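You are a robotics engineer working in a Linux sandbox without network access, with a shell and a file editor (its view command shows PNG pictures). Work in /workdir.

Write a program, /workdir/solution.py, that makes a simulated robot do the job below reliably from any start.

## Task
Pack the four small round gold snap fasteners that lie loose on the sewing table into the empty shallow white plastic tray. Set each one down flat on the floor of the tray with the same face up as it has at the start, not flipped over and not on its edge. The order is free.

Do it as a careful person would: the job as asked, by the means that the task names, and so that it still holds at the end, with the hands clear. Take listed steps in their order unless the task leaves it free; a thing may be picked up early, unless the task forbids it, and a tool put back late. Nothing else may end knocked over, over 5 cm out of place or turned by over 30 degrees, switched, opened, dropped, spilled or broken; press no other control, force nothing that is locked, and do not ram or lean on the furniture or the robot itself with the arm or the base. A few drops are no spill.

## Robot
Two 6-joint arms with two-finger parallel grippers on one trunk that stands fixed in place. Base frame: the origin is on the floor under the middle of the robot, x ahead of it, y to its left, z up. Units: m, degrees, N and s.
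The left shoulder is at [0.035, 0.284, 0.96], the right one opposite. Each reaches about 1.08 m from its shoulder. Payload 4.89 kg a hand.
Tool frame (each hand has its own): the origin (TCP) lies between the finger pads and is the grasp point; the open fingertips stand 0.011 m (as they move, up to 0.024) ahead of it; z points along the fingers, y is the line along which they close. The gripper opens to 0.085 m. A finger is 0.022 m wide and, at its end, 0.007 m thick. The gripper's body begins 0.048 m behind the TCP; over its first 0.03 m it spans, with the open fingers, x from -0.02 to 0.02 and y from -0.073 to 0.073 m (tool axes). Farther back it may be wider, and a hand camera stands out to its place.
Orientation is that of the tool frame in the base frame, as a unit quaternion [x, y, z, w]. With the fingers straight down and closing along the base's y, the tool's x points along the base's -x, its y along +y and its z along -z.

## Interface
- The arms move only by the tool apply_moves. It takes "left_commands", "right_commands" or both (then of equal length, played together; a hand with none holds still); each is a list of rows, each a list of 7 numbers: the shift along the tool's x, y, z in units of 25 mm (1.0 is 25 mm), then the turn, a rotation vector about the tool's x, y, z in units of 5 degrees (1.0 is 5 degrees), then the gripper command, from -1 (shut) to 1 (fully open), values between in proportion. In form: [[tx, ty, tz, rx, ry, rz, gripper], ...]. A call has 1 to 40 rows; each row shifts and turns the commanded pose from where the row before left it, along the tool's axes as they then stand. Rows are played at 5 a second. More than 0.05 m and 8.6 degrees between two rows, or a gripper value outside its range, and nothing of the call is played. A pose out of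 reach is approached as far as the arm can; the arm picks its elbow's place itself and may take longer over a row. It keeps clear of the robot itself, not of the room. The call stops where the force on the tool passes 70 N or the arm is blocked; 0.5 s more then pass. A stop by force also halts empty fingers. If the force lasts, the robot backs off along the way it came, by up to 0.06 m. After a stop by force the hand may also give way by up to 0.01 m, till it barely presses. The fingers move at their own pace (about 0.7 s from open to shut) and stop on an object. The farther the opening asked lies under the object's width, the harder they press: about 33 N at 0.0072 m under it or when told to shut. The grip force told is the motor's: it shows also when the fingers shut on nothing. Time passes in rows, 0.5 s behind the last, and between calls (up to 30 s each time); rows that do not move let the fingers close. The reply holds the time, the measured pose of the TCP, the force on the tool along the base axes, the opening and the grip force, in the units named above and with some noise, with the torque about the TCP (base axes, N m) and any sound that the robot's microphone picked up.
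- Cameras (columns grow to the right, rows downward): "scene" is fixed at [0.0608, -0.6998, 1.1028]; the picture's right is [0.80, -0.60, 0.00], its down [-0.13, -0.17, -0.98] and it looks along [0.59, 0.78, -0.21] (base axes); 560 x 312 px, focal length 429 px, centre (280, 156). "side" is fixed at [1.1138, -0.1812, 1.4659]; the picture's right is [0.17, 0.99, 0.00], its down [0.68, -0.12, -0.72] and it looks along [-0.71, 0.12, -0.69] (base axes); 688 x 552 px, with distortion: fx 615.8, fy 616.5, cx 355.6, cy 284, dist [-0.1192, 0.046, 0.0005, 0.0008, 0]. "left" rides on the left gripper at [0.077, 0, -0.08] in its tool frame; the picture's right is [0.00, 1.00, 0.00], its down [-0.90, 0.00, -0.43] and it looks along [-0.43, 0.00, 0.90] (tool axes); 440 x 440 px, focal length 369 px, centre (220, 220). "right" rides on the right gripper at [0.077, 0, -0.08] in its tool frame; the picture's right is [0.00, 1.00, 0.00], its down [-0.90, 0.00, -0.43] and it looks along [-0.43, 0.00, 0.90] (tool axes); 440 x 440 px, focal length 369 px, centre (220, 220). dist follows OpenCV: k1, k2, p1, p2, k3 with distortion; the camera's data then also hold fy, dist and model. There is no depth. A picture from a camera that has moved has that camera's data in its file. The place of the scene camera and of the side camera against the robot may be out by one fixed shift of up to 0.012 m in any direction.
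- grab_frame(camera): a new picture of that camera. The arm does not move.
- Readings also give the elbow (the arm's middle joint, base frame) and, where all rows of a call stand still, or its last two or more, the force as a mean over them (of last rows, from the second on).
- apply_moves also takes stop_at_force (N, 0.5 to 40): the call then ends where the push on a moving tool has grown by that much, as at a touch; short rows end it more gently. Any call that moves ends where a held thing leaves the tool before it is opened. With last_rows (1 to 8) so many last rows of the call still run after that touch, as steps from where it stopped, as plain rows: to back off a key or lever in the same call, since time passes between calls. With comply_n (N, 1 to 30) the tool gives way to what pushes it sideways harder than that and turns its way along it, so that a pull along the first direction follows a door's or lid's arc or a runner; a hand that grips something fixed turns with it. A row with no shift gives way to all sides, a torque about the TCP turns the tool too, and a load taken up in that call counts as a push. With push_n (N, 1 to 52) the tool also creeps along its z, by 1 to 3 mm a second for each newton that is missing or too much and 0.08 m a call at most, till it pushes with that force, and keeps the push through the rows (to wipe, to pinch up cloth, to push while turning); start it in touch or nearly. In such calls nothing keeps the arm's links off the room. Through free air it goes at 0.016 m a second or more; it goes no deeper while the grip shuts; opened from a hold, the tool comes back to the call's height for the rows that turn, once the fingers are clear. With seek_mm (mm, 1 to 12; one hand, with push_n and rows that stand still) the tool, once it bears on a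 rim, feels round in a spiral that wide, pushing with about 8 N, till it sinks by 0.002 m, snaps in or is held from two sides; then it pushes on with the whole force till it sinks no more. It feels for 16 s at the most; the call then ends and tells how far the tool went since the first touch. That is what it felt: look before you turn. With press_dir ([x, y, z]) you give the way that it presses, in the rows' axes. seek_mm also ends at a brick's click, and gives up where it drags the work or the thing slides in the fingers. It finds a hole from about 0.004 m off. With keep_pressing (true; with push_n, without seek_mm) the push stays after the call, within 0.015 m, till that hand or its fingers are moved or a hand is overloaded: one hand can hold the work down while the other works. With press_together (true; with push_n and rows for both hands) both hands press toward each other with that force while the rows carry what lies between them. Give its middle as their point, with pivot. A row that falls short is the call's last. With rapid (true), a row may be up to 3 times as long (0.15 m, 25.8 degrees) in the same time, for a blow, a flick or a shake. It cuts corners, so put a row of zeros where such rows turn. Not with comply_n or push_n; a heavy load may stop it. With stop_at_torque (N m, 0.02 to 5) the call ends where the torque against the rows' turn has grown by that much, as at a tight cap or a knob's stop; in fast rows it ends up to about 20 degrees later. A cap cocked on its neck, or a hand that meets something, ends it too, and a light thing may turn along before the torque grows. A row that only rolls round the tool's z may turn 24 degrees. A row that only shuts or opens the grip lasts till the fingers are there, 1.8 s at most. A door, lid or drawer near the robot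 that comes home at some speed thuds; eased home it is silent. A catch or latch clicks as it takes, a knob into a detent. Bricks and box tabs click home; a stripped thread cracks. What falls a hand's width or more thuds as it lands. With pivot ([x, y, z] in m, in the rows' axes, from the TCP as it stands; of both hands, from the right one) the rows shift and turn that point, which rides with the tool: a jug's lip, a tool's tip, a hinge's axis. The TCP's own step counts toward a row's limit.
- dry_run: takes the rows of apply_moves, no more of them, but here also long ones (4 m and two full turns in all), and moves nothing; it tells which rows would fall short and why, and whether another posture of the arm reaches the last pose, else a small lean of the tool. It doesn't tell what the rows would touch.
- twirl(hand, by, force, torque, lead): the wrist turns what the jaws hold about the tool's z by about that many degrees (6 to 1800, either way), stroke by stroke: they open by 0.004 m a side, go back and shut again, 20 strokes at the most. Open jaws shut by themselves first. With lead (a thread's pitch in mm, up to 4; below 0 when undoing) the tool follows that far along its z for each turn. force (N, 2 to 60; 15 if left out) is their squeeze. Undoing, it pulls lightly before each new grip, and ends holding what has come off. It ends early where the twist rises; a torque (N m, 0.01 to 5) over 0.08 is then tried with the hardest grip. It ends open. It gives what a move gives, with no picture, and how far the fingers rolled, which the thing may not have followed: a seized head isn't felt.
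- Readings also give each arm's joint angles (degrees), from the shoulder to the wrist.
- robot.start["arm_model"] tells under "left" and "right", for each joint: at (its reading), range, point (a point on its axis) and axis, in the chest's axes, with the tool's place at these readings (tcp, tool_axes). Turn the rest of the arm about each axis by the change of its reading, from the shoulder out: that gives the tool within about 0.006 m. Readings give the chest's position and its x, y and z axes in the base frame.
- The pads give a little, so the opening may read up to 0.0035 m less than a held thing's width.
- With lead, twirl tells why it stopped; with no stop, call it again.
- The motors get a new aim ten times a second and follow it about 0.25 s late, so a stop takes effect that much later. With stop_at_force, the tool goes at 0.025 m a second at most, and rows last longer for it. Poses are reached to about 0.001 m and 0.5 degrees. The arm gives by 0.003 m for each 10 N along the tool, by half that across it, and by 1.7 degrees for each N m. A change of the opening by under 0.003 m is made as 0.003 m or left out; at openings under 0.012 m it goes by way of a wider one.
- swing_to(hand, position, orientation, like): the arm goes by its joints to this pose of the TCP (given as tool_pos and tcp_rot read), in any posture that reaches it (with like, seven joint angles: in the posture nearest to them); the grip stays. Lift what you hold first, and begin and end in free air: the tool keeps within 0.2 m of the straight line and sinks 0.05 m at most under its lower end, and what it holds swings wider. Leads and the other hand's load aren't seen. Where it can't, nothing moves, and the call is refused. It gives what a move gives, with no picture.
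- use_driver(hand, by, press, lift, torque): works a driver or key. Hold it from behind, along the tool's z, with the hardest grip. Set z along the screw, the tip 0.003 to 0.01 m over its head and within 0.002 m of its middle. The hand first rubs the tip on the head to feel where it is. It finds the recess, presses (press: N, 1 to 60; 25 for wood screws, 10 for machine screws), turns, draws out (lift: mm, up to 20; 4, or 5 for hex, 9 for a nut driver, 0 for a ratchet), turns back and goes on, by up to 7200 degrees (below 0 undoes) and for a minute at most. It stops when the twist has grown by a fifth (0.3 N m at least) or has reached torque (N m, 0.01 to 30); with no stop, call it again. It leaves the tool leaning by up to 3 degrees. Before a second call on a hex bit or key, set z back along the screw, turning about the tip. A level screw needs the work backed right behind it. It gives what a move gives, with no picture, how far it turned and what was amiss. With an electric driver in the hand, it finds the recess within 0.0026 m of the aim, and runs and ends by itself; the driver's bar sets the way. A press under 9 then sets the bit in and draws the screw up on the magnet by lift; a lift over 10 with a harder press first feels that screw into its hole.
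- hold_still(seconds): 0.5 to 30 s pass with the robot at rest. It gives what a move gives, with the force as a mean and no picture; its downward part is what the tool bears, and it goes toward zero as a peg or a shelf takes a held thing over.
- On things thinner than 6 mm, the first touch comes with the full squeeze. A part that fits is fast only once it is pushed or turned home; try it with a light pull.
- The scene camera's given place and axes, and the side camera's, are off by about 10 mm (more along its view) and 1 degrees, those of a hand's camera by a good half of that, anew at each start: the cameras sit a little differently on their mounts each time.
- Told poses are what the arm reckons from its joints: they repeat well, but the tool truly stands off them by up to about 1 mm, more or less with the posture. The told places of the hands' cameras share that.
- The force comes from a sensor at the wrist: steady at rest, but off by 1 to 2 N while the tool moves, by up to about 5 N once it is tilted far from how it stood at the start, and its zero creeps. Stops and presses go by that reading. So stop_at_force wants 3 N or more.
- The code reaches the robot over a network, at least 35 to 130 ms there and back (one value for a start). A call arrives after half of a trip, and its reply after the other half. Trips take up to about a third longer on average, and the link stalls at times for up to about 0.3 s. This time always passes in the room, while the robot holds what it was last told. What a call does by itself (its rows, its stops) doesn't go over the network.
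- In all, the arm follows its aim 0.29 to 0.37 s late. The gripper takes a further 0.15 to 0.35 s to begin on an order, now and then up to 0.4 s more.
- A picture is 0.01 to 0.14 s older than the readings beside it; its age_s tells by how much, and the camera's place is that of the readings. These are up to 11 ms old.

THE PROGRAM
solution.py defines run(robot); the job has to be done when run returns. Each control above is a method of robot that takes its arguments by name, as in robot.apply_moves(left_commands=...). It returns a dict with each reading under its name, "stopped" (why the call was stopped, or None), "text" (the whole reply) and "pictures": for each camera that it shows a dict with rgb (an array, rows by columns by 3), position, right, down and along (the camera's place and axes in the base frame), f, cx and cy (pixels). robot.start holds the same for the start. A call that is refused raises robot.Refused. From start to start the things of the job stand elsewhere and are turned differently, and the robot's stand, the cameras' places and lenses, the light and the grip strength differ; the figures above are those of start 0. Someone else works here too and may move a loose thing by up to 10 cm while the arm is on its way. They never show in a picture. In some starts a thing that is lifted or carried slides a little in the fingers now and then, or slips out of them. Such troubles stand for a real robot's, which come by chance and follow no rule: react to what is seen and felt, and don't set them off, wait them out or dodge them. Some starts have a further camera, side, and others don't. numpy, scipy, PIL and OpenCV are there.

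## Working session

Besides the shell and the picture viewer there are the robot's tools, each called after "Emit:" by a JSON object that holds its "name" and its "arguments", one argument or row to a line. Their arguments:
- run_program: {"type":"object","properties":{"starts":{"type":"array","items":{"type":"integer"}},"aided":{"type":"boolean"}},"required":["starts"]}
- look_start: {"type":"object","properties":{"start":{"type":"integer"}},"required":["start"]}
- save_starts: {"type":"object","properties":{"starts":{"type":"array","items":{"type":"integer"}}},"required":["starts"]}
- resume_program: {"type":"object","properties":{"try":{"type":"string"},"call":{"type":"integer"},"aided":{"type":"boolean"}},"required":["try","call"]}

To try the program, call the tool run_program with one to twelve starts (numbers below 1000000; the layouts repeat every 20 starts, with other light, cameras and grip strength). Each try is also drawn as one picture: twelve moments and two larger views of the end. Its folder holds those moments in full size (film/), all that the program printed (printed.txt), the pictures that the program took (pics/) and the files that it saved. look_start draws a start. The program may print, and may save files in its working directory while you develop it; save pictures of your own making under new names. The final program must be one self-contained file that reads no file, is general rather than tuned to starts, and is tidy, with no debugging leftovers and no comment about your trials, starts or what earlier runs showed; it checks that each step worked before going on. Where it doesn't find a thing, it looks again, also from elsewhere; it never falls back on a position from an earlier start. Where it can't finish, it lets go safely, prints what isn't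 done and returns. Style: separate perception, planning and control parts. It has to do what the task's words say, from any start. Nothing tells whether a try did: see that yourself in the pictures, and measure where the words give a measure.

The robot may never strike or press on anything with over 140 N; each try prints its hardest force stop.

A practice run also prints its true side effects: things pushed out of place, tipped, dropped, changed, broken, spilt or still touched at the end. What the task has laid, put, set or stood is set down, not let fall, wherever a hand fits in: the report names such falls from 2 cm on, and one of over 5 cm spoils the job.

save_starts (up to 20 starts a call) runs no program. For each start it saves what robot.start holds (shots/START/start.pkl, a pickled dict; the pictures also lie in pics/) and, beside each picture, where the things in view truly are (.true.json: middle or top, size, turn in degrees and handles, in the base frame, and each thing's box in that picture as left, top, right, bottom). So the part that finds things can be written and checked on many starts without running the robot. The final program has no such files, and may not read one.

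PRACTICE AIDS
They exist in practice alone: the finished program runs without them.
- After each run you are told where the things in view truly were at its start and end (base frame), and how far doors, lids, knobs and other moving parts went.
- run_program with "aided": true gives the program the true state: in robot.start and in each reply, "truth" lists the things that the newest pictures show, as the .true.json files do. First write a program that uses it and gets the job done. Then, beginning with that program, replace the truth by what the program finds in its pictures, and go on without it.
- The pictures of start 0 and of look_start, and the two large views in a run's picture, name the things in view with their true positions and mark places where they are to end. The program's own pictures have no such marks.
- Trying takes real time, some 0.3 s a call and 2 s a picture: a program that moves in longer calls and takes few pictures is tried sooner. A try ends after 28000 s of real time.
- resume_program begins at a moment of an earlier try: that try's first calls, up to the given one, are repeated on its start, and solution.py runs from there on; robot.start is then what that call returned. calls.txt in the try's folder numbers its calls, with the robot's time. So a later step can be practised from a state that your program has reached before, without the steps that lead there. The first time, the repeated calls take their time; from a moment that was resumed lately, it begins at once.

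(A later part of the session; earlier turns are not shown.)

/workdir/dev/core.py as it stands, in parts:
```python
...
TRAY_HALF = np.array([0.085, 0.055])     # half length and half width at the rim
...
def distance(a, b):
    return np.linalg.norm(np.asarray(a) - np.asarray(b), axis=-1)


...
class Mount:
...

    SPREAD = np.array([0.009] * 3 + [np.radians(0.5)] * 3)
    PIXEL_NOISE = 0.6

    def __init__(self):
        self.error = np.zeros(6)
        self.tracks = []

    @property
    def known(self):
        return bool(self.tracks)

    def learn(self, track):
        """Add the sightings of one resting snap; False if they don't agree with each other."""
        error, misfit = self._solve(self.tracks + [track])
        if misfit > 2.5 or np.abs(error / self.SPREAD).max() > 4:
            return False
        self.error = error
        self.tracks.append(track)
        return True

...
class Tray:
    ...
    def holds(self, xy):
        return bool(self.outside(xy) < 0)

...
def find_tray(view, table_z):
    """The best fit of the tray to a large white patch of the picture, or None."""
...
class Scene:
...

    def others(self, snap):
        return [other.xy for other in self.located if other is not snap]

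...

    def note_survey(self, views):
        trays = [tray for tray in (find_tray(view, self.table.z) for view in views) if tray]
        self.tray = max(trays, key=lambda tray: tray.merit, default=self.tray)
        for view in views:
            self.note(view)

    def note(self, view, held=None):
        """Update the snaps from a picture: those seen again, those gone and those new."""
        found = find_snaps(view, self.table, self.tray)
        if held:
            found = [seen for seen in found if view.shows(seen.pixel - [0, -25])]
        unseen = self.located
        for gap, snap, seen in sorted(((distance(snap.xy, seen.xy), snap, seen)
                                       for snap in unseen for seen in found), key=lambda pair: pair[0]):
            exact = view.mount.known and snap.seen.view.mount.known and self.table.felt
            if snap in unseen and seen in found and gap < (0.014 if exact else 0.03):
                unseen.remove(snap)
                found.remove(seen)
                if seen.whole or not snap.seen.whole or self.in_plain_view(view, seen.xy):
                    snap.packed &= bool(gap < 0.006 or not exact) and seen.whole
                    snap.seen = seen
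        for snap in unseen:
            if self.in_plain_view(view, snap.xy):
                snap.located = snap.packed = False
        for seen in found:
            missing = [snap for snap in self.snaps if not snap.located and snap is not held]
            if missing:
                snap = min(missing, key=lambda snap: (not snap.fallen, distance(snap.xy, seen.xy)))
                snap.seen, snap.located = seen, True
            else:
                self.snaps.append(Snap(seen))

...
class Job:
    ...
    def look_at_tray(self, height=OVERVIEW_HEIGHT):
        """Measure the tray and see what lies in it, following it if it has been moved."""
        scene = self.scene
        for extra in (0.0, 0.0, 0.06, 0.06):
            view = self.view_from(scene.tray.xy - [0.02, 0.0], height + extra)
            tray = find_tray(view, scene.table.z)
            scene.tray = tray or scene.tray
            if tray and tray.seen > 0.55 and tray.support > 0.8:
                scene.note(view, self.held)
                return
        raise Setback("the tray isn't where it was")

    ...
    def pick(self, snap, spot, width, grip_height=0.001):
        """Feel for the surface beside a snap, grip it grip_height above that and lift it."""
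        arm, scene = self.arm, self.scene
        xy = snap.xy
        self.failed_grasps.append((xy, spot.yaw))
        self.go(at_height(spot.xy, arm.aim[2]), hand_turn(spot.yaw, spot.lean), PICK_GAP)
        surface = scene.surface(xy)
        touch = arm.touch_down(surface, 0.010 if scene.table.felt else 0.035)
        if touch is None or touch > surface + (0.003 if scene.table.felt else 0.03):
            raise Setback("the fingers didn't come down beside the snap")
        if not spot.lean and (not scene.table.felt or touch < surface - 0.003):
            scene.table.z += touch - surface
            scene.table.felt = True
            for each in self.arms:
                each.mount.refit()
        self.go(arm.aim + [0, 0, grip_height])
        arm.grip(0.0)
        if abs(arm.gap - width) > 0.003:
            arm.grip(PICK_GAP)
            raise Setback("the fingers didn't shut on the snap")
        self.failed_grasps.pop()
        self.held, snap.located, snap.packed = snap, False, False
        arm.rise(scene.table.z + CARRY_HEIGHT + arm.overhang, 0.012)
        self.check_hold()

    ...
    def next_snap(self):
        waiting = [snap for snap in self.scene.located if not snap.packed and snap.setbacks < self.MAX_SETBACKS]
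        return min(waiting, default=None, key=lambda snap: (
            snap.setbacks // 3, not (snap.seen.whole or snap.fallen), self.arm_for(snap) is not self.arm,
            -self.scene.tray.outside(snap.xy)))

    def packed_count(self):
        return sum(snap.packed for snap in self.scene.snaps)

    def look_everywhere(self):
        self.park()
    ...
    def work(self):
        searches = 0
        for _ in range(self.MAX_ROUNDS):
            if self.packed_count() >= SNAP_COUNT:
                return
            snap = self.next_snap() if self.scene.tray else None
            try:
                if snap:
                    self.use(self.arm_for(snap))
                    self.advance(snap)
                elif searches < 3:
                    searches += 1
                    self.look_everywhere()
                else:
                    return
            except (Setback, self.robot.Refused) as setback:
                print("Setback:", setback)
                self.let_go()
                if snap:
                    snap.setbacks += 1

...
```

```bash
cd /workdir && cat dev/log.py dev/exp_roll.py dev/show.py mt.py; ls runs
```

```text
# ---------------- development logging ----------------
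import pickle as _pickle, sys as _sys
class _Spy:
    def __init__(self, robot):
        self.r=robot; self.start=robot.start; self.Refused=robot.Refused; self.n=0; self.log=[]; self.job=None; self.truth=None
    def __getattr__(self, name):
        fn=getattr(self.r,name)
        def call(**kw):
            out=fn(**kw); self.n+=1
            if name=='grab_frame':
                side=kw['camera']; arm=[a for a in self.job.arms if a.side==side][0]
                tr=[t for t in out.get('truth',[]) if t['name'] in('snap fastener','pod tray') and 'centre' in t]
                self.truth=tr
                st=[]; f=_sys._getframe(1)
                while f and len(st)<7: st.append(f.f_code.co_name); f=f.f_back
                st=[s for s in st if s not in('look','view_from','<listcomp>','w')]
                sc=self.job.scene
                self.log.append(dict(n=self.n,side=side,pic=out['pictures'][side],truth=tr,gap=arm.gap,err=arm.mount.error.copy(),known=arm.mount.known,tips=arm.tips,turn=arm.turn.as_quat(),table_z=sc.table.z if sc else None,edge=sc.table.edge if sc else None,tray=(sc.tray.xy,sc.tray.yaw) if sc and sc.tray else None,stack=['']+st))
                print(self.n,'look',side,st[:3],' '.join('%s(%.3f,%.3f,%.3f t%d)'%(t['name'][0],*t['centre'],t['tilt']) for t in tr))
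            elif name!='dry_run':
                side='left' if 'left_commands' in kw else 'right'
                extra=[l for l in out['text'].split('\n') if not l.startswith(('left','right','clock','chest','stopped'))]
                print(self.n,out['clock'],side,len(kw.get(side+'_commands',[])),out[side+'_tool_pos'],'gap',out[side+'_finger_gap'],out[side+'_grasp_force'],'F',out[side+'_ft_force'],(out['stopped'] or '')[:70],[e[:200] for e in extra] or '')
            return out
        return call
def _trace(name):
    fn=globals()[name]
    def w(*a,**k):
        out=fn(*a,**k)
        if _sys._getframe(1).f_code.co_name!='find_tray': print('   ',name,'->',out)
        return out
    globals()[name]=w
Sighting.__repr__=lambda s:'S(%.4f,%.4f c%.2f)'%(*s.xy,s.cover)
Tray.__repr__=lambda s:'Tray(%.4f,%.4f %.1f seen %.2f sup %.2f weak %.2f)'%(*s.xy,s.yaw,s.seen,s.support,s.weakest)
Spot.__repr__=lambda s:'Spot(%.4f,%.4f yaw %.1f lean %.0f room %.4f)'%(*s.xy,s.yaw,s.lean,s.room)
Attitude.__repr__=lambda s:'Att(%s %.4f,%.4f stud %.0f misfit %.3f relief %.3f)'%(s.face,*s.xy,s.stud_yaw,s.misfit,s.relief)
for _n in ('find_tray','fit_tray','plan_grasp','plan_place','plan_relay','find_snaps','find_attitude','plan_turning_place'): _trace(_n)
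np.set_printoptions(precision=4,suppress=True,legacy='1.25')
def run(robot):
    spy=_Spy(robot); job=Job(spy); spy.job=job
    try: (dev_main(job) if 'dev_main' in globals() else job.run())
    finally:
        _pickle.dump(spy.log,open('looks.pkl','wb'))
        print('table',job.scene.table.z,job.scene.table.edge,'mounts',[(a.mount.error[:3]*1000,np.degrees(a.mount.error[3:])) for a in job.arms])
        print('\n'.join(['.'*100]*0))

def dev_main(job):
    first=[a.view(job.robot.start) for a in job.arms]
    job.scene=Scene(first+job.survey())
    snap=job.next_snap()
    job.use(job.arm_for(snap))
    for want in (STUD_DOWN,STUD_UP):
        for k in range(7):
            try:
                att=job.examine(snap)
                t=min([t for t in job.robot.truth if t['name'][0]=='s'],key=lambda t:distance(t['centre'][:2],att.xy))
                print('EXP',want,att,'TRUE',t['centre'],t['tilt'],t['yaw'])
                snap.first_face=want
                if att.face==want: break
                job.turn_over(snap,att)
            except Setback as e:
                print('EXP setback',e); job.let_go()
    job.park()
import sys,pickle,cv2,numpy as np
L=pickle.load(open(sys.argv[1]+'/looks.pkl','rb'))
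lo,hi=int(sys.argv[2]),int(sys.argv[3]); cols=int(sys.argv[4]) if len(sys.argv)>4 else 4
ims=[]
for l in L:
    if lo<=l['n']<=hi:
        im=l['pic']['rgb'][...,::-1].copy(); cv2.putText(im,'%d %s %s'%(l['n'],l['side'][0],'/'.join(s[:9] for s in l['stack'][1:3])),(5,18),0,0.5,(0,255,0),1); ims.append(im)
while len(ims)%cols: ims.append(np.zeros_like(ims[0]))
cv2.imwrite('/workdir/pics/a.png',np.vstack([np.hstack(ims[k:k+cols]) for k in range(0,len(ims),cols)]))
import sys,glob,cv2,numpy as np,os
out=sys.argv[1]; cols=int(sys.argv[2]); fs=sys.argv[3:]
ims=[]
for f in fs:
    im=cv2.imread(f); im=cv2.resize(im,(440,440)); cv2.putText(im,os.path.basename(f)[:-4],(5,18),0,0.55,(0,255,0),2); ims.append(im)
while len(ims)%cols: ims.append(np.zeros_like(ims[0]))
cv2.imwrite(out,np.vstack([np.hstack(ims[k:k+cols]) for k in range(0,len(ims),cols)]))
002_start0
003_start0
003_start1
003_start2
003_start3
004_start2
004_start3
```

```bash
cd /workdir && grep -n "EXP\|Setback" runs/004_start2/printed.txt runs/004_start3/printed.txt; cut -c1-210 runs/004_start3/printed.txt | sed -n 30,220p
```

```text
runs/004_start2/printed.txt:47:EXP stud down Att(stud up 0.6473,-0.2217 stud 0 misfit 0.076 relief 0.081) TRUE [0.648, -0.222, 0.802] 0 -110.0
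runs/004_start2/printed.txt:59:EXP setback the snap didn't come down on the surface
runs/004_start2/printed.txt:79:EXP stud down Att(on its edge 0.6478,-0.2269 stud 90 misfit 0.203 relief 0.226) TRUE [0.648, -0.227, 0.807] 90 179.0
runs/004_start3/printed.txt:47:EXP stud down Att(stud up 0.5931,0.1350 stud 0 misfit 0.101 relief 0.126) TRUE [0.593, 0.135, 0.802] 0 -66.0
runs/004_start3/printed.txt:56:EXP setback the fingers didn't shut on the snap
runs/004_start3/printed.txt:61:EXP setback a snap isn't where it was
runs/004_start3/printed.txt:71:EXP stud down Att(stud up 0.6669,0.1906 stud 0 misfit 0.088 relief 0.149) TRUE [0.667, 0.191, 0.802] 0 -70.0
runs/004_start3/printed.txt:96:EXP stud down Att(stud up 0.5286,-0.3955 stud 0 misfit 0.077 relief 0.124) TRUE [0.528, -0.395, 0.802] 0 -68.0
runs/004_start3/printed.txt:127:EXP stud down Att(on its edge 0.5277,-0.3888 stud -90 misfit 0.137 relief 0.276) TRUE [0.528, -0.388, 0.807] 90 0.0
runs/004_start3/printed.txt:142:EXP setback a snap slipped out of the fingers
runs/004_start3/printed.txt:158:EXP stud down Att(on its edge 0.4795,-0.3859 stud -96 misfit 0.119 relief 0.270) TRUE [0.48, -0.386, 0.807] 90 176.0
    find_snaps -> [S(0.5899,0.1309 c0.99)]
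15 38.2 right 25 [0.59, 0.1316, 0.9884] gap 0.0296 0.2 F [-0.5, -0.8, 0.5]  
16 look right ['sight', 'examine', 'dev_main'] s(0.671,-0.311,0.802 t0) s(0.705,-0.378,0.802 t0) s(0.769,0.128,0.802 t0) s(0.593,0.135,0.802 t0) p(0.660,-0.162,0.817 t0)
    find_snaps -> [S(0.7564,0.1330 c0.80), S(0.5911,0.1395 c0.93)]
    plan_grasp -> Spot(0.5911,0.1395 yaw 0.0 lean 0 room 0.1468)
17 39.9 right 4 [0.5916, 0.1397, 0.9063] gap 0.0296 0.0 F [-0.2, 0.0, 0.7]  
18 look right ['sight', 'examine', 'dev_main'] s(0.671,-0.311,0.802 t0) s(0.705,-0.378,0.802 t0) s(0.769,0.128,0.802 t0) s(0.593,0.135,0.802 t0) p(0.660,-0.162,0.817 t0)
    find_snaps -> [S(0.7496,0.1335 c0.74), S(0.5886,0.1400 c0.84)]
    find_attitude -> Att(stud up 0.5889,0.1400 stud 0 misfit 0.242 relief 0.124)
19 43.4 right 13 [0.5893, 0.1404, 0.9062] gap 0.0296 0.1 F [0.1, 0.2, 0.3]  
20 look right ['sight', 'examine', 'dev_main'] s(0.671,-0.311,0.802 t0) s(0.705,-0.378,0.802 t0) s(0.769,0.128,0.802 t0) s(0.593,0.135,0.802 t0) p(0.660,-0.162,0.817 t0)
    find_snaps -> [S(0.5947,0.1414 c0.85)]
21 49.3 right 25 [0.5955, 0.1416, 0.9064] gap 0.0296 0.0 F [-0.2, 0.4, -0.1]  
22 look right ['sight', 'examine', 'dev_main'] s(0.671,-0.311,0.802 t0) s(0.705,-0.378,0.802 t0) s(0.769,0.128,0.802 t0) s(0.593,0.135,0.802 t0) p(0.660,-0.162,0.817 t0)
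    find_snaps -> [S(0.5868,0.1342 c0.85)]
    find_attitude -> Att(stud up 0.5902,0.1385 stud 0 misfit 0.239 relief 0.124)
    find_attitude -> Att(stud up 0.5931,0.1350 stud 0 misfit 0.101 relief 0.126)
EXP stud down Att(stud up 0.5931,0.1350 stud 0 misfit 0.101 relief 0.126) TRUE [0.593, 0.135, 0.802] 0 -66.0
    plan_turning_place -> [ 0.528 -0.396]
    plan_grasp -> Spot(0.5931,0.1350 yaw 0.0 lean 0 room 0.1525)
23 53.2 right 13 [0.5935, 0.1355, 0.9064] gap 0.0296 0.0 F [-0.4, -0.5, -0.1]  
24 55.4 right 7 [0.5938, 0.1357, 0.8736] gap 0.0296 0.0 F [0.2, -1.0, 0.4]  
25 63.3 right 40 [0.5938, 0.1361, 0.8233] gap 0.0296 0.1 F [-0.6, 0.0, 0.5] stopped in row 37 (right hand): the force on the tool changed by as mu 
26 64.5 right 2 [0.5938, 0.136, 0.8243] gap 0.0296 0.1 F [-0.2, -0.5, -0.5]  
27 67.2 right 6 [0.5938, 0.136, 0.8243] gap 0.0 17.3 F [0.0, -0.6, 0.1]  
28 69.5 right 6 [0.5938, 0.136, 0.8243] gap 0.03 0.0 F [-0.3, -0.4, -0.3]  
EXP setback the fingers didn't shut on the snap
29 71.1 right 4 [0.5936, 0.136, 0.8715] gap 0.03 0.0 F [-0.4, -0.6, 0.0]  
30 72.6 right 4 [0.5926, 0.1344, 0.9537] gap 0.03 0.0 F [-0.3, 0.3, -0.2]  
31 look right ['sight', 'examine', 'dev_main'] s(0.671,-0.311,0.802 t0) s(0.705,-0.378,0.802 t0) s(0.769,0.128,0.802 t0) s(0.667,0.191,0.802 t0) p(0.660,-0.162,0.817 t0)
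    find_snaps -> [S(0.7691,0.1276 c0.88), S(0.6657,0.1916 c0.75)]
EXP setback a snap isn't where it was
32 74.5 right 5 [0.6659, 0.191, 0.9531] gap 0.03 0.1 F [-0.1, -1.1, 0.8]  
33 look right ['sight', 'examine', 'dev_main'] s(0.671,-0.311,0.802 t0) s(0.705,-0.378,0.802 t0) s(0.769,0.128,0.802 t0) s(0.667,0.191,0.802 t0) p(0.660,-0.162,0.817 t0)
    find_snaps -> [S(0.6666,0.1907 c1.03)]
    plan_grasp -> Spot(0.6666,0.1907 yaw 0.0 lean 0 room 0.0924)
34 76.2 right 4 [0.6665, 0.1905, 0.8718] gap 0.03 0.1 F [-0.9, 0.2, -0.3]  
35 look right ['sight', 'examine', 'dev_main'] s(0.671,-0.311,0.802 t0) s(0.705,-0.378,0.802 t0) s(0.769,0.128,0.802 t0) s(0.667,0.191,0.802 t0) p(0.660,-0.162,0.817 t0)
    find_snaps -> [S(0.6667,0.1906 c0.99)]
    find_attitude -> Att(stud up 0.6670,0.1906 stud 0 misfit 0.086 relief 0.150)
    find_attitude -> Att(stud up 0.6669,0.1906 stud 0 misfit 0.088 relief 0.149)
EXP stud down Att(stud up 0.6669,0.1906 stud 0 misfit 0.088 relief 0.149) TRUE [0.667, 0.191, 0.802] 0 -70.0
    plan_turning_place -> [ 0.528 -0.396]
    plan_grasp -> Spot(0.6669,0.1906 yaw 0.0 lean 0 room 0.0919)
36 78.7 right 8 [0.6666, 0.1903, 0.8331] gap 0.03 0.0 F [-0.8, -0.6, 1.0]  
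37 81.7 right 14 [0.6664, 0.1903, 0.8233] gap 0.03 0.1 F [0.3, -0.1, -0.1] stopped in row 12 (right hand): the force on the tool changed by as mu 
38 82.8 right 2 [0.6663, 0.1905, 0.8245] gap 0.03 0.1 F [0.4, 0.2, -0.7]  
39 85.4 right 6 [0.6663, 0.1905, 0.8245] gap 0.014 21.5 F [0.4, 0.1, -1.0]  
40 87.5 right 7 [0.6664, 0.1902, 0.8692] gap 0.014 22.0 F [-0.1, 0.0, -0.1]  
41 94.8 right 33 [0.5277, -0.3955, 0.8687] gap 0.014 21.8 F [-0.5, -0.3, 0.1]  
42 97.2 right 8 [0.5278, -0.3955, 0.8307] gap 0.014 21.8 F [0.1, -0.2, 0.5]  
43 99.2 right 11 [0.5282, -0.3956, 0.8245] gap 0.014 21.7 F [0.2, -0.4, 0.7] stopped in row 7 (right hand): the force on the tool changed by as muc 
44 101.5 right 6 [0.5282, -0.3956, 0.8245] gap 0.0242 0.2 F [0.1, -0.4, 0.1]  
45 103.5 right 6 [0.5277, -0.3958, 0.871] gap 0.0242 0.1 F [-0.2, -0.1, -0.4]  
46 105.0 right 2 [0.5277, -0.3958, 0.8711] gap 0.03 0.1 F [0.1, -0.1, -0.6]  
47 look right ['set_down', 'turn_over', 'dev_main'] s(0.671,-0.311,0.802 t0) s(0.705,-0.378,0.802 t0) s(0.769,0.128,0.802 t0) s(0.528,-0.395,0.802 t0) p(0.660,-0.162,0.817 t0)
    find_snaps -> [S(0.5281,-0.3954 c0.99)]
48 106.7 right 4 [0.5276, -0.3957, 0.953] gap 0.03 0.0 F [0.1, 0.0, -0.6]  
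49 look right ['sight', 'examine', 'dev_main'] s(0.671,-0.311,0.802 t0) s(0.705,-0.378,0.802 t0) s(0.769,0.128,0.802 t0) s(0.528,-0.395,0.802 t0) p(0.660,-0.162,0.817 t0)
    find_snaps -> [S(0.7043,-0.3786 c0.85), S(0.5282,-0.3956 c1.03)]
    plan_grasp -> Spot(0.5282,-0.3956 yaw 0.0 lean 0 room 0.1328)
50 108.3 right 4 [0.528, -0.3956, 0.8713] gap 0.03 0.1 F [-0.1, -0.1, 1.0]  
51 look right ['sight', 'examine', 'dev_main'] s(0.671,-0.311,0.802 t0) s(0.705,-0.378,0.802 t0) s(0.769,0.128,0.802 t0) s(0.528,-0.395,0.802 t0) p(0.660,-0.162,0.817 t0)
    find_snaps -> [S(0.5284,-0.3955 c1.02)]
    find_attitude -> Att(stud up 0.5287,-0.3955 stud 0 misfit 0.073 relief 0.124)
    find_attitude -> Att(stud up 0.5286,-0.3955 stud 0 misfit 0.077 relief 0.124)
EXP stud down Att(stud up 0.5286,-0.3955 stud 0 misfit 0.077 relief 0.124) TRUE [0.528, -0.395, 0.802] 0 -68.0
    plan_turning_place -> [ 0.528 -0.396]
52 113.6 right 22 [0.5282, -0.3819, 0.8602] gap 0.03 0.0 F [1.4, 1.9, 3.3]  
53 115.6 right 6 [0.5286, -0.382, 0.8313] gap 0.03 0.1 F [0.8, 1.8, 3.0]  
54 118.0 right 14 [0.5285, -0.3819, 0.8218] gap 0.03 0.0 F [0.5, 2.4, 3.8] stopped in row 9 (right hand): the force on the tool changed by as muc 
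55 119.1 right 2 [0.5285, -0.3819, 0.8219] gap 0.03 0.2 F [0.5, 2.7, 3.6]  
56 121.7 right 6 [0.5288, -0.3818, 0.8229] gap 0.014 21.3 F [0.5, 2.3, 3.3]  
57 123.8 right 7 [0.5284, -0.3813, 0.8676] gap 0.014 21.8 F [0.7, 1.8, 2.5]  
58 128.6 right 20 [0.5286, -0.4095, 0.8718] gap 0.014 21.8 F [0.1, -1.2, -3.0]  
59 130.9 right 8 [0.5286, -0.4101, 0.8338] gap 0.014 21.5 F [-0.9, -0.9, -2.7]  
60 133.0 right 11 [0.5282, -0.4102, 0.8259] gap 0.014 21.8 F [-0.5, -0.4, -1.6] stopped in row 8 (right hand): the force on the tool changed by as muc 
61 135.3 right 6 [0.5282, -0.4102, 0.8259] gap 0.0242 0.1 F [-0.4, -0.1, -2.0]  
62 137.3 right 6 [0.5284, -0.4102, 0.8669] gap 0.0242 0.1 F [-1.1, -0.4, -2.9]  
63 139.8 right 9 [0.5288, -0.3961, 0.8718] gap 0.03 0.1 F [0.3, -0.4, 0.4]  
64 look right ['set_down', 'turn_over', 'dev_main'] s(0.671,-0.311,0.802 t0) s(0.705,-0.378,0.802 t0) s(0.769,0.128,0.802 t0) s(0.528,-0.388,0.807 t90) p(0.660,-0.162,0.817 t0)
    find_snaps -> [S(0.5282,-0.3843 c0.78)]
65 144.5 right 19 [0.5281, -0.3848, 0.9531] gap 0.03 0.0 F [-0.6, -0.1, -0.9]  
66 look right ['sight', 'examine', 'dev_main'] s(0.671,-0.311,0.802 t0) s(0.705,-0.378,0.802 t0) s(0.769,0.128,0.802 t0) s(0.528,-0.388,0.807 t90) p(0.660,-0.162,0.817 t0)
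    find_snaps -> [S(0.7038,-0.3786 c0.87), S(0.5301,-0.3881 c0.37)]
    plan_grasp -> Spot(0.5301,-0.3881 yaw 0.0 lean 0 room 0.1255)
67 146.2 right 4 [0.5305, -0.388, 0.8718] gap 0.03 0.0 F [-0.3, -0.1, 0.2]  
68 look right ['sight', 'examine', 'dev_main'] s(0.671,-0.311,0.802 t0) s(0.705,-0.378,0.802 t0) s(0.769,0.128,0.802 t0) s(0.528,-0.388,0.807 t90) p(0.660,-0.162,0.817 t0)
    find_snaps -> [S(0.5307,-0.3880 c0.41)]
    find_attitude -> Att(on its edge 0.5273,-0.3888 stud -90 misfit 0.163 relief 0.245)
69 149.7 right 13 [0.5306, -0.3879, 0.8719] gap 0.03 0.1 F [0.1, -0.1, 0.3]  
70 look right ['sight', 'examine', 'dev_main'] s(0.671,-0.311,0.802 t0) s(0.705,-0.378,0.802 t0) s(0.769,0.128,0.802 t0) s(0.528,-0.388,0.807 t90) p(0.660,-0.162,0.817 t0)
    find_snaps -> [S(0.5294,-0.3900 c0.67)]
71 155.6 right 25 [0.5296, -0.3897, 0.8714] gap 0.03 0.0 F [0.1, -0.7, 0.5]  
72 look right ['sight', 'examine', 'dev_main'] s(0.671,-0.311,0.802 t0) s(0.705,-0.378,0.802 t0) s(0.769,0.128,0.802 t0) s(0.528,-0.388,0.807 t90) p(0.660,-0.162,0.817 t0)
    find_snaps -> [S(0.5297,-0.3848 c0.71)]
    find_attitude -> Att(on its edge 0.5277,-0.3888 stud -90 misfit 0.137 relief 0.276)
EXP stud down Att(on its edge 0.5277,-0.3888 stud -90 misfit 0.137 relief 0.276) TRUE [0.528, -0.388, 0.807] 90 0.0
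    plan_turning_place -> [ 0.528 -0.396]
    plan_grasp -> Spot(0.5277,-0.3888 yaw -90.0 lean 0 room 0.1289)
    plan_grasp -> Spot(0.5277,-0.3888 yaw 0.0 lean 0 room 0.1274)
73 162.9 right 31 [0.5279, -0.3884, 0.8717] gap 0.03 0.1 F [0.3, -0.5, 0.3]  
74 165.2 right 8 [0.5283, -0.3885, 0.8334] gap 0.03 0.0 F [-0.2, 0.1, 0.5]  
75 167.8 right 14 [0.528, -0.3884, 0.8234] gap 0.03 0.1 F [-0.4, -0.4, 0.8] stopped in row 10 (right hand): the force on the tool changed by as mu 
76 168.9 right 2 [0.528, -0.3882, 0.8265] gap 0.03 0.1 F [0.2, -0.8, -0.1]  
77 171.5 right 6 [0.528, -0.3882, 0.8265] gap 0.014 22.0 F [0.1, -0.7, -0.1]  
78 173.6 right 7 [0.528, -0.3884, 0.8694] gap 0.014 21.7 F [-0.2, -0.3, 0.2]  
79 177.2 right 37 [0.5361, -0.3862, 0.8698] gap 0.0 17.6 F [-1.2, -0.3, 1.4] stopped in row 15 (right hand): the held thing left the tool; the comm 
80 179.7 right 6 [0.5362, -0.3862, 0.8698] gap 0.03 0.1 F [-1.2, -0.2, 1.1]  
81 182.3 right 9 [0.5275, -0.3907, 0.9537] gap 0.03 0.2 F [-0.5, -0.2, -0.6]  
82 look right ['look_at', 'search', 'check_hold'] s(0.671,-0.311,0.802 t0) s(0.705,-0.378,0.802 t0) s(0.769,0.128,0.802 t0) s(0.480,-0.386,0.807 t90) p(0.660,-0.162,0.817 t0)
    find_snaps -> [S(0.7043,-0.3783 c0.87), S(0.4813,-0.3847 c0.37)]
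EXP setback a snap slipped out of the fingers
83 183.7 right 3 [0.4813, -0.3845, 0.9535] gap 0.03 0.0 F [0.2, 0.2, -0.5]  
84 look right ['sight', 'examine', 'dev_main'] s(0.671,-0.311,0.802 t0) s(0.705,-0.378,0.802 t0) s(0.769,0.128,0.802 t0) s(0.480,-0.386,0.807 t90) p(0.660,-0.162,0.817 t0)
    find_snaps -> [S(0.7034,-0.3785 c0.85), S(0.4818,-0.3849 c0.37)]
    plan_grasp -> Spot(0.4818,-0.3849 yaw 0.0 lean 0 room 0.1556)
85 185.4 right 4 [0.4816, -0.3847, 0.8717] gap 0.03 0.1 F [-0.1, -0.7, 0.3]  
86 look right ['sight', 'examine', 'dev_main'] s(0.671,-0.311,0.802 t0) s(0.705,-0.378,0.802 t0) s(0.769,0.128,0.802 t0) s(0.480,-0.386,0.807 t90) p(0.660,-0.162,0.817 t0)
    find_snaps -> [S(0.4829,-0.3849 c0.44)]
    find_attitude -> Att(on its edge 0.4795,-0.3857 stud -96 misfit 0.156 relief 0.252)
87 188.9 right 13 [0.4824, -0.385, 0.8715] gap 0.03 0.0 F [-0.2, -0.2, 0.4]  
88 look right ['sight', 'examine', 'dev_main'] s(0.671,-0.311,0.802 t0) s(0.705,-0.378,0.802 t0) s(0.769,0.128,0.802 t0) s(0.480,-0.386,0.807 t90) p(0.660,-0.162,0.817 t0)
    find_snaps -> [S(0.4815,-0.3872 c0.66)]
89 194.8 right 25 [0.4814, -0.3868, 0.8716] gap 0.03 0.1 F [-0.1, -1.0, -0.1]  
90 look right ['sight', 'examine', 'dev_main'] s(0.671,-0.311,0.802 t0) s(0.705,-0.378,0.802 t0) s(0.769,0.128,0.802 t0) s(0.480,-0.386,0.807 t90) p(0.660,-0.162,0.817 t0)
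    find_snaps -> [S(0.4812,-0.3820 c0.76)]
    find_attitude -> Att(on its edge 0.4795,-0.3859 stud -96 misfit 0.119 relief 0.270)
EXP stud down Att(on its edge 0.4795,-0.3859 stud -96 misfit 0.119 relief 0.270) TRUE [0.48, -0.386, 0.807] 90 176.0
    plan_turning_place -> [ 0.524 -0.396]
    plan_grasp -> Spot(0.4795,-0.3859 yaw 84.0 lean 0 room 0.1617)
    plan_grasp -> Spot(0.4795,-0.3859 yaw -6.0 lean 0 room 0.1560)
91 197.0 right 6 [0.479, -0.3856, 0.8717] gap 0.03 0.0 F [0.1, -1.0, 0.4]  
92 199.3 right 8 [0.4794, -0.3857, 0.8333] gap 0.03 0.0 F [-0.6, 0.1, 1.1]  
93 202.0 right 14 [0.4795, -0.3855, 0.8235] gap 0.03 0.0 F [-0.8, -0.8, 1.0] stopped in row 11 (right hand): the force on the tool changed by as mu 
94 203.2 right 2 [0.4797, -0.3857, 0.8265] gap 0.03 0.1 F [-0.4, -0.7, -0.4]  
95 205.5 right 6 [0.4797, -0.3857, 0.8265] gap 0.014 21.9 F [-0.2, -0.5, -0.3]  
96 207.7 right 7 [0.4794, -0.3852, 0.8692] gap 0.014 22.0 F [-0.2, -0.1, 0.0]  
97 215.6 right 36 [0.5239, -0.3967, 0.8689] gap 0.014 21.8 F [-1.0, -0.3, 0.4]  
98 218.1 right 9 [0.524, -0.3824, 0.8708] gap 0.014 22.0 F [-0.2, 1.0, 2.5]  
99 220.5 right 8 [0.524, -0.3821, 0.8329] gap 0.014 21.9 F [0.2, 1.2, 3.2]  
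100 222.6 right 11 [0.5242, -0.3821, 0.8259] gap 0.014 21.6 F [0.3, 1.0, 3.6] stopped in row 8 (right hand): the force on the tool changed by as muc 
101 224.7 right 6 [0.5241, -0.3821, 0.8259] gap 0.0242 0.1 F [0.3, 1.0, 3.2]  
102 226.7 right 6 [0.524, -0.3818, 0.8672] gap 0.0242 0.1 F [0.4, 0.8, 2.3]  
103 229.2 right 9 [0.5238, -0.396, 0.8712] gap 0.03 0.1 F [0.0, -0.5, -0.2]  
104 look right ['set_down', 'turn_over', 'dev_main'] 
    find_snaps -> [S(0.5238,-0.3892 c1.04)]
105 233.9 right 19 [0.5236, -0.3893, 0.9535] gap 0.03 0.0 F [-0.5, -0.3, -0.3]  
106 look right ['sight', 'examine', 'dev_main'] 
    find_snaps -> [S(0.7039,-0.3784 c0.87), S(0.5247,-0.3883 c1.03)]
    plan_grasp -> Spot(0.5247,-0.3883 yaw 0.0 lean 0 room 0.1288)
107 235.6 right 4 [0.5244, -0.3885, 0.8716] gap 0.03 0.1 F [-0.5, 0.0, 0.2]  
108 look right ['sight', 'examine', 'dev_main'] 
    find_snaps -> [S(0.5250,-0.3883 c1.09)]
    find_attitude -> Att(stud down 0.5233,-0.3884 stud 0 misfit 0.049 relief 0.013)
109 239.1 right 13 [0.5245, -0.3885, 0.8718] gap 0.03 0.0 F [0.0, -0.7, -0.3]  
110 look right ['sight', 'examine', 'dev_main'] 
    find_snaps -> [S(0.5244,-0.3893 c1.06)]
111 245.1 right 25 [0.5239, -0.389, 0.8715] gap 0.03 0.0 F [-0.9, -0.2, 0.1]  
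112 look right ['sight', 'examine', 'dev_main'] 
    find_snaps -> [S(0.5244,-0.3872 c1.04)]
    find_attitude -> Att(stud down 0.5235,-0.3884 stud 0 misfit 0.063 relief 0.014)
table 0.7993 [0.0879 0.5007] mounts [(array([0., 0., 0.]), array([0., 0., 0.])), (array([-5.4224, -0.9841, -3.3334]), array([-0.1871, -0.0236, -0.0018]))]

Traceback (most recent call last):
  File "solution.py", line 1122, in run
    try: (dev_main(job) if 'dev_main' in globals() else job.run())
          ~~~~~~~~^^^^^
  File "solution.py", line 1137, in dev_main
    t=min([t for t in job.robot.truth if t['name'][0]=='s'],key=lambda t:distance(t['centre'][:2],att.xy))
ValueError: min() iterable argument is empty
```

View /workdir/start0/pics/000_side.png

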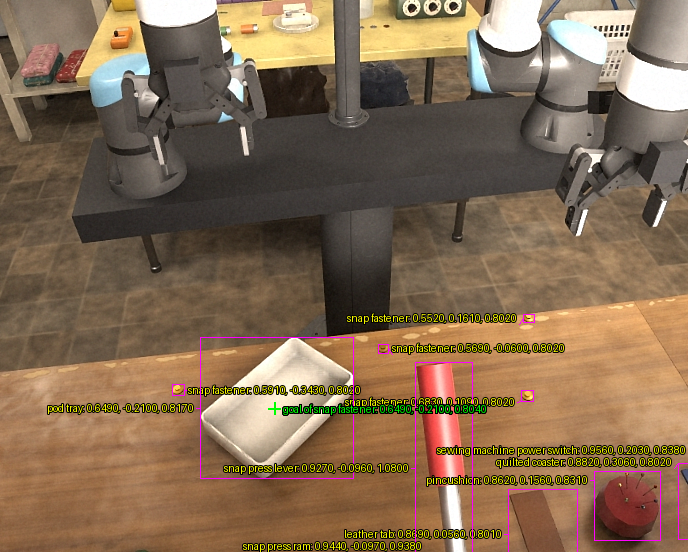

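```bash
cd /workdir && cut -c1-230 runs/004_start2/printed.txt | sed -n 40,110p
```

```text
20 look right ['sight', 'examine', 'dev_main'] s(0.514,-0.092,0.802 t0) s(0.648,-0.222,0.802 t0) s(0.575,0.452,0.802 t0) s(0.611,0.225,0.802 t0) p(0.509,0.021,0.817 t0)
    find_snaps -> [S(0.6413,-0.2199 c0.96)]
21 49.1 right 25 [0.642, -0.2188, 0.9014] gap 0.0302 0.1 F [0.4, 0.5, 0.0]  
22 look right ['sight', 'examine', 'dev_main'] s(0.514,-0.092,0.802 t0) s(0.648,-0.222,0.802 t0) s(0.575,0.452,0.802 t0) s(0.611,0.225,0.802 t0) p(0.509,0.021,0.817 t0)
    find_snaps -> [S(0.6483,-0.2276 c0.98)]
    find_attitude -> Att(stud up 0.6442,-0.2245 stud 0 misfit 0.102 relief 0.081)
    find_attitude -> Att(stud up 0.6473,-0.2217 stud 0 misfit 0.076 relief 0.081)
EXP stud down Att(stud up 0.6473,-0.2217 stud 0 misfit 0.076 relief 0.081) TRUE [0.648, -0.222, 0.802] 0 -110.0
    plan_turning_place -> [ 0.648 -0.22 ]
23 56.8 right 32 [0.6479, -0.2349, 0.8907] gap 0.0302 0.0 F [2.1, 2.0, -3.6]  
24 58.6 right 5 [0.6477, -0.2348, 0.8668] gap 0.0302 0.1 F [1.9, 1.6, -3.5]  
25 65.6 right 40 [0.6484, -0.2352, 0.8216] gap 0.0302 0.1 F [1.5, 2.2, -1.4] stopped in row 32 (right hand): the force on the tool changed by as mu 
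26 66.8 right 2 [0.6484, -0.2352, 0.8216] gap 0.0302 0.1 F [1.6, 2.2, -2.5]  
27 69.2 right 6 [0.6484, -0.2354, 0.823] gap 0.014 37.1 F [2.1, 2.4, -1.6]  
28 71.8 right 9 [0.6477, -0.2356, 0.8777] gap 0.014 37.7 F [1.8, 2.6, -3.4]  
29 76.5 right 20 [0.6481, -0.2061, 0.8818] gap 0.014 38.2 F [-1.7, -1.6, 0.3]  
30 78.9 right 8 [0.648, -0.2059, 0.844] gap 0.014 38.2 F [-0.8, -1.6, 0.0]  
31 81.9 right 11 [0.6483, -0.2057, 0.8272] gap 0.014 37.6 F [-1.4, -1.9, 0.1]  
32 83.5 right 4 [0.6483, -0.2058, 0.8751] gap 0.014 37.6 F [-0.7, -1.4, -0.7]  
EXP setback the snap didn't come down on the surface
33 85.6 right 7 [0.6481, -0.2058, 0.8441] gap 0.014 37.5 F [-1.2, -1.3, 0.7]  
34 88.6 right 11 [0.6482, -0.2057, 0.8275] gap 0.014 37.9 F [-0.6, -2.4, 0.1]  
35 90.8 right 6 [0.6482, -0.2057, 0.8275] gap 0.0238 0.0 F [-0.5, -2.0, 0.2]  
36 92.4 right 4 [0.6484, -0.2056, 0.877] gap 0.0238 0.0 F [-2.1, -2.8, -0.4]  
37 97.1 right 20 [0.6476, -0.2212, 0.9835] gap 0.0295 0.1 F [0.8, 0.5, -0.6]  
38 look right ['sight', 'examine', 'dev_main'] s(0.514,-0.092,0.802 t0) s(0.648,-0.227,0.807 t90) s(0.575,0.452,0.802 t0) s(0.611,0.225,0.802 t0) p(0.509,0.021,0.817 t0)
    find_snaps -> [S(0.6497,-0.2275 c0.36)]
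    plan_grasp -> Spot(0.6497,-0.2275 yaw 0.0 lean 0 room 0.1515)
39 98.8 right 4 [0.6496, -0.2269, 0.9013] gap 0.0295 0.1 F [0.5, 0.1, 0.1]  
40 look right ['sight', 'examine', 'dev_main'] s(0.514,-0.092,0.802 t0) s(0.648,-0.227,0.807 t90) s(0.575,0.452,0.802 t0) s(0.611,0.225,0.802 t0) p(0.509,0.021,0.817 t0)
    find_snaps -> [S(0.6503,-0.2276 c0.37)]
    find_attitude -> Att(on its edge 0.6476,-0.2270 stud 90 misfit 0.248 relief 0.160)
41 102.4 right 13 [0.6498, -0.2268, 0.9016] gap 0.0295 0.1 F [0.9, 0.6, 0.3]  
42 look right ['sight', 'examine', 'dev_main'] s(0.514,-0.092,0.802 t0) s(0.648,-0.227,0.807 t90) s(0.575,0.452,0.802 t0) s(0.611,0.225,0.802 t0) p(0.509,0.021,0.817 t0)
    find_snaps -> [S(0.6492,-0.2304 c0.59)]
43 108.3 right 25 [0.649, -0.23, 0.9015] gap 0.0295 0.1 F [0.8, 0.7, -0.2]  
44 look right ['sight', 'examine', 'dev_main'] s(0.514,-0.092,0.802 t0) s(0.648,-0.227,0.807 t90) s(0.575,0.452,0.802 t0) s(0.611,0.225,0.802 t0) p(0.509,0.021,0.817 t0)
    find_snaps -> [S(0.6494,-0.2256 c0.57)]
    find_attitude -> Att(on its edge 0.6478,-0.2269 stud 90 misfit 0.203 relief 0.226)
EXP stud down Att(on its edge 0.6478,-0.2269 stud 90 misfit 0.203 relief 0.226) TRUE [0.648, -0.227, 0.807] 90 179.0
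    plan_turning_place -> [ 0.648 -0.228]
    plan_grasp -> Spot(0.6478,-0.2269 yaw -90.0 lean 0 room 0.1584)
    plan_grasp -> Spot(0.6478,-0.2269 yaw 0.0 lean 0 room 0.1500)
45 115.5 right 31 [0.6476, -0.2268, 0.9012] gap 0.0295 0.1 F [0.3, 0.1, -0.5]  
46 117.7 right 7 [0.6474, -0.2267, 0.8686] gap 0.0295 0.1 F [1.4, 0.8, -1.0]  
47 124.8 right 40 [0.6474, -0.2261, 0.8237] gap 0.0295 0.3 F [0.5, -0.1, 0.8] stopped in row 32 (right hand): the force on the tool changed by as mu 
48 126.0 right 2 [0.6473, -0.2263, 0.8269] gap 0.0295 0.2 F [0.4, 0.6, 0.2]  
49 128.5 right 6 [0.6474, -0.2262, 0.827] gap 0.014 38.1 F [0.4, 0.7, -0.1]  
50 130.7 right 7 [0.6472, -0.2263, 0.869] gap 0.014 38.1 F [1.4, 0.6, -0.2]  
51 138.9 right 37 [0.6484, -0.2428, 0.8708] gap 0.014 37.4 F [2.6, 2.0, -1.9]  
52 141.2 right 8 [0.6481, -0.2426, 0.8332] gap 0.014 37.4 F [1.6, 2.1, -2.0]  
53 143.4 right 11 [0.6479, -0.2428, 0.826] gap 0.014 37.9 F [2.5, 2.0, -1.1] stopped in row 8 (right hand): the force on the tool changed by as muc 
54 145.8 right 6 [0.6478, -0.2428, 0.826] gap 0.0238 0.0 F [2.1, 1.9, -2.0]  
55 147.7 right 6 [0.6482, -0.2431, 0.8672] gap 0.0238 0.1 F [2.0, 2.1, -2.1]  
56 150.3 right 9 [0.649, -0.2286, 0.8716] gap 0.0295 0.2 F [0.5, 0.2, -0.2]  
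57 look right ['set_down', 'turn_over', 'dev_main'] 
    find_snaps -> [S(0.6481,-0.2346 c1.12)]
58 155.0 right 19 [0.6486, -0.2349, 0.9533] gap 0.0295 0.1 F [-0.1, 0.6, -0.9]  
59 look right ['sight', 'examine', 'dev_main'] 
    find_snaps -> [S(0.6493,-0.2356 c1.03)]
    plan_grasp -> Spot(0.6493,-0.2356 yaw 0.0 lean 0 room 0.1584)
60 156.7 right 4 [0.6495, -0.2359, 0.8719] gap 0.0295 0.0 F [0.7, 0.4, 0.2]  
61 look right ['sight', 'examine', 'dev_main'] 
    find_snaps -> [S(0.6494,-0.2355 c1.07)]
    find_attitude -> Att(stud down 0.6478,-0.2355 stud 0 misfit 0.048 relief 0.007)
62 160.2 right 13 [0.6497, -0.236, 0.8716] gap 0.0295 0.1 F [0.6, 0.7, 0.0]  
63 look right ['sight', 'examine', 'dev_main'] 
    find_snaps -> [S(0.6491,-0.2366 c1.07)]
64 166.2 right 25 [0.6493, -0.2361, 0.8714] gap 0.0295 0.0 F [1.2, 0.3, -0.6]  
65 look right ['sight', 'examine', 'dev_main'] 
    find_snaps -> [S(0.6487,-0.2347 c1.09)]
```

```bash
cd /workdir && cp dev/core.py dev/core_v2.py && python3 - <<'EOF'
import re
p='dev/core.py'; s=open(p).read()
def rep(a,b,n=1):
    global s
    assert s.count(a)==n,(s.count(a),a)
    s=s.replace(a,b)

# scene: tray updates
rep('''    def note_survey(self, views):
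        trays = [tray for tray in (find_tray(view, self.table.z) for view in views) if tray]
        self.tray = max(trays, key=lambda tray: tray.merit, default=self.tray)
        for view in views:
            self.note(view)
''','''    def note_survey(self, views):
        trays = [tray for tray in (find_tray(view, self.table.z) for view in views) if tray]
        if trays:
            self.note_tray(max(trays, key=lambda tray: tray.merit))
        for view in views:
            self.note(view)

    def note_tray(self, tray):
        """Take a new measurement of the tray. False if it has moved with snaps in it: they are now missing."""
        old, self.tray = self.tray, tray
        carried = [snap for snap in self.located if old and old.holds(snap.xy) and old.shift_to(tray) > 0.012]
        for snap in carried:
            snap.located = snap.packed = False
        return not carried
''')
rep('''    @property
    def merit(self):
        return self.seen * self.support ** 2
''','''    def shift_to(self, other):
        """How far the tray's ends lie from those of another measurement of it."""
        twist = abs((other.yaw - self.yaw + 90) % 180 - 90)
        return distance(self.xy, other.xy) + TRAY_HALF[0] * np.radians(twist)

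    @property
    def merit(self):
        return self.seen * self.support ** 2
''')
rep('''                    snap.packed &= bool(gap < 0.006 or not exact) and seen.whole
''','''                    snap.packed = snap.packed and seen.whole and (gap < 0.006 or not exact)
''')
rep('''    def packed_count(self):
        return sum(snap.packed for snap in self.scene.snaps)

''','')
rep('''    def others(self, snap):''','''    @property
    def packed(self):
        return [snap for snap in self.located if snap.packed and self.tray.holds(snap.xy)]

    def others(self, snap):''')
rep('self.packed_count()','len(self.scene.packed)',2)
rep('''        waiting = [snap for snap in self.scene.located if not snap.packed and snap.setbacks < self.MAX_SETBACKS]
''','''        waiting = [snap for snap in self.scene.located
                   if snap not in self.scene.packed and snap.setbacks < self.MAX_SETBACKS]
''')
rep('''            scene.tray = tray or scene.tray
            if tray and tray.seen > 0.55 and tray.support > 0.8:
''','''            if tray:
                scene.note_tray(tray)
            if tray and tray.seen > 0.55 and tray.support > 0.8:
''')
rep('''        if not spot.lean and (not scene.table.felt or touch < surface - 0.003):''','''        if not scene.table.felt or touch < surface - 0.003:''')
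open(p,'w').write(s)

p='dev/log.py'; s=open(p).read()
rep('''class _Spy:''','''_LOG=open('log.txt','w',buffering=1); _print=print
def print(*a,**k):
    _print(*a,**k,file=_LOG)
    if a and isinstance(a[0],str) and a[0].startswith(('Setback','EXP','Not done','All snaps')): _print(*a,**k)
class _Spy:''')
rep("tr=[t for t in out.get('truth',[])","tr=[t for t in (out.get('truth') or [])")
rep("        print('\\n'.join(['.'*100]*0))\n","")
open(p,'w').write(s)

p='dev/exp_roll.py'; s=open(p).read()
rep("key=lambda t:distance(t['centre'][:2],att.xy))","key=lambda t:distance(t['centre'][:2],att.xy),default=dict(centre=None,tilt=None,yaw=None))")
open(p,'w').write(s)
EOF
cat dev/core.py dev/log.py dev/exp_roll.py > solution.py; python3 -c "import ast;ast.parse(open('solution.py').read())"
```

```text
(no output)
```

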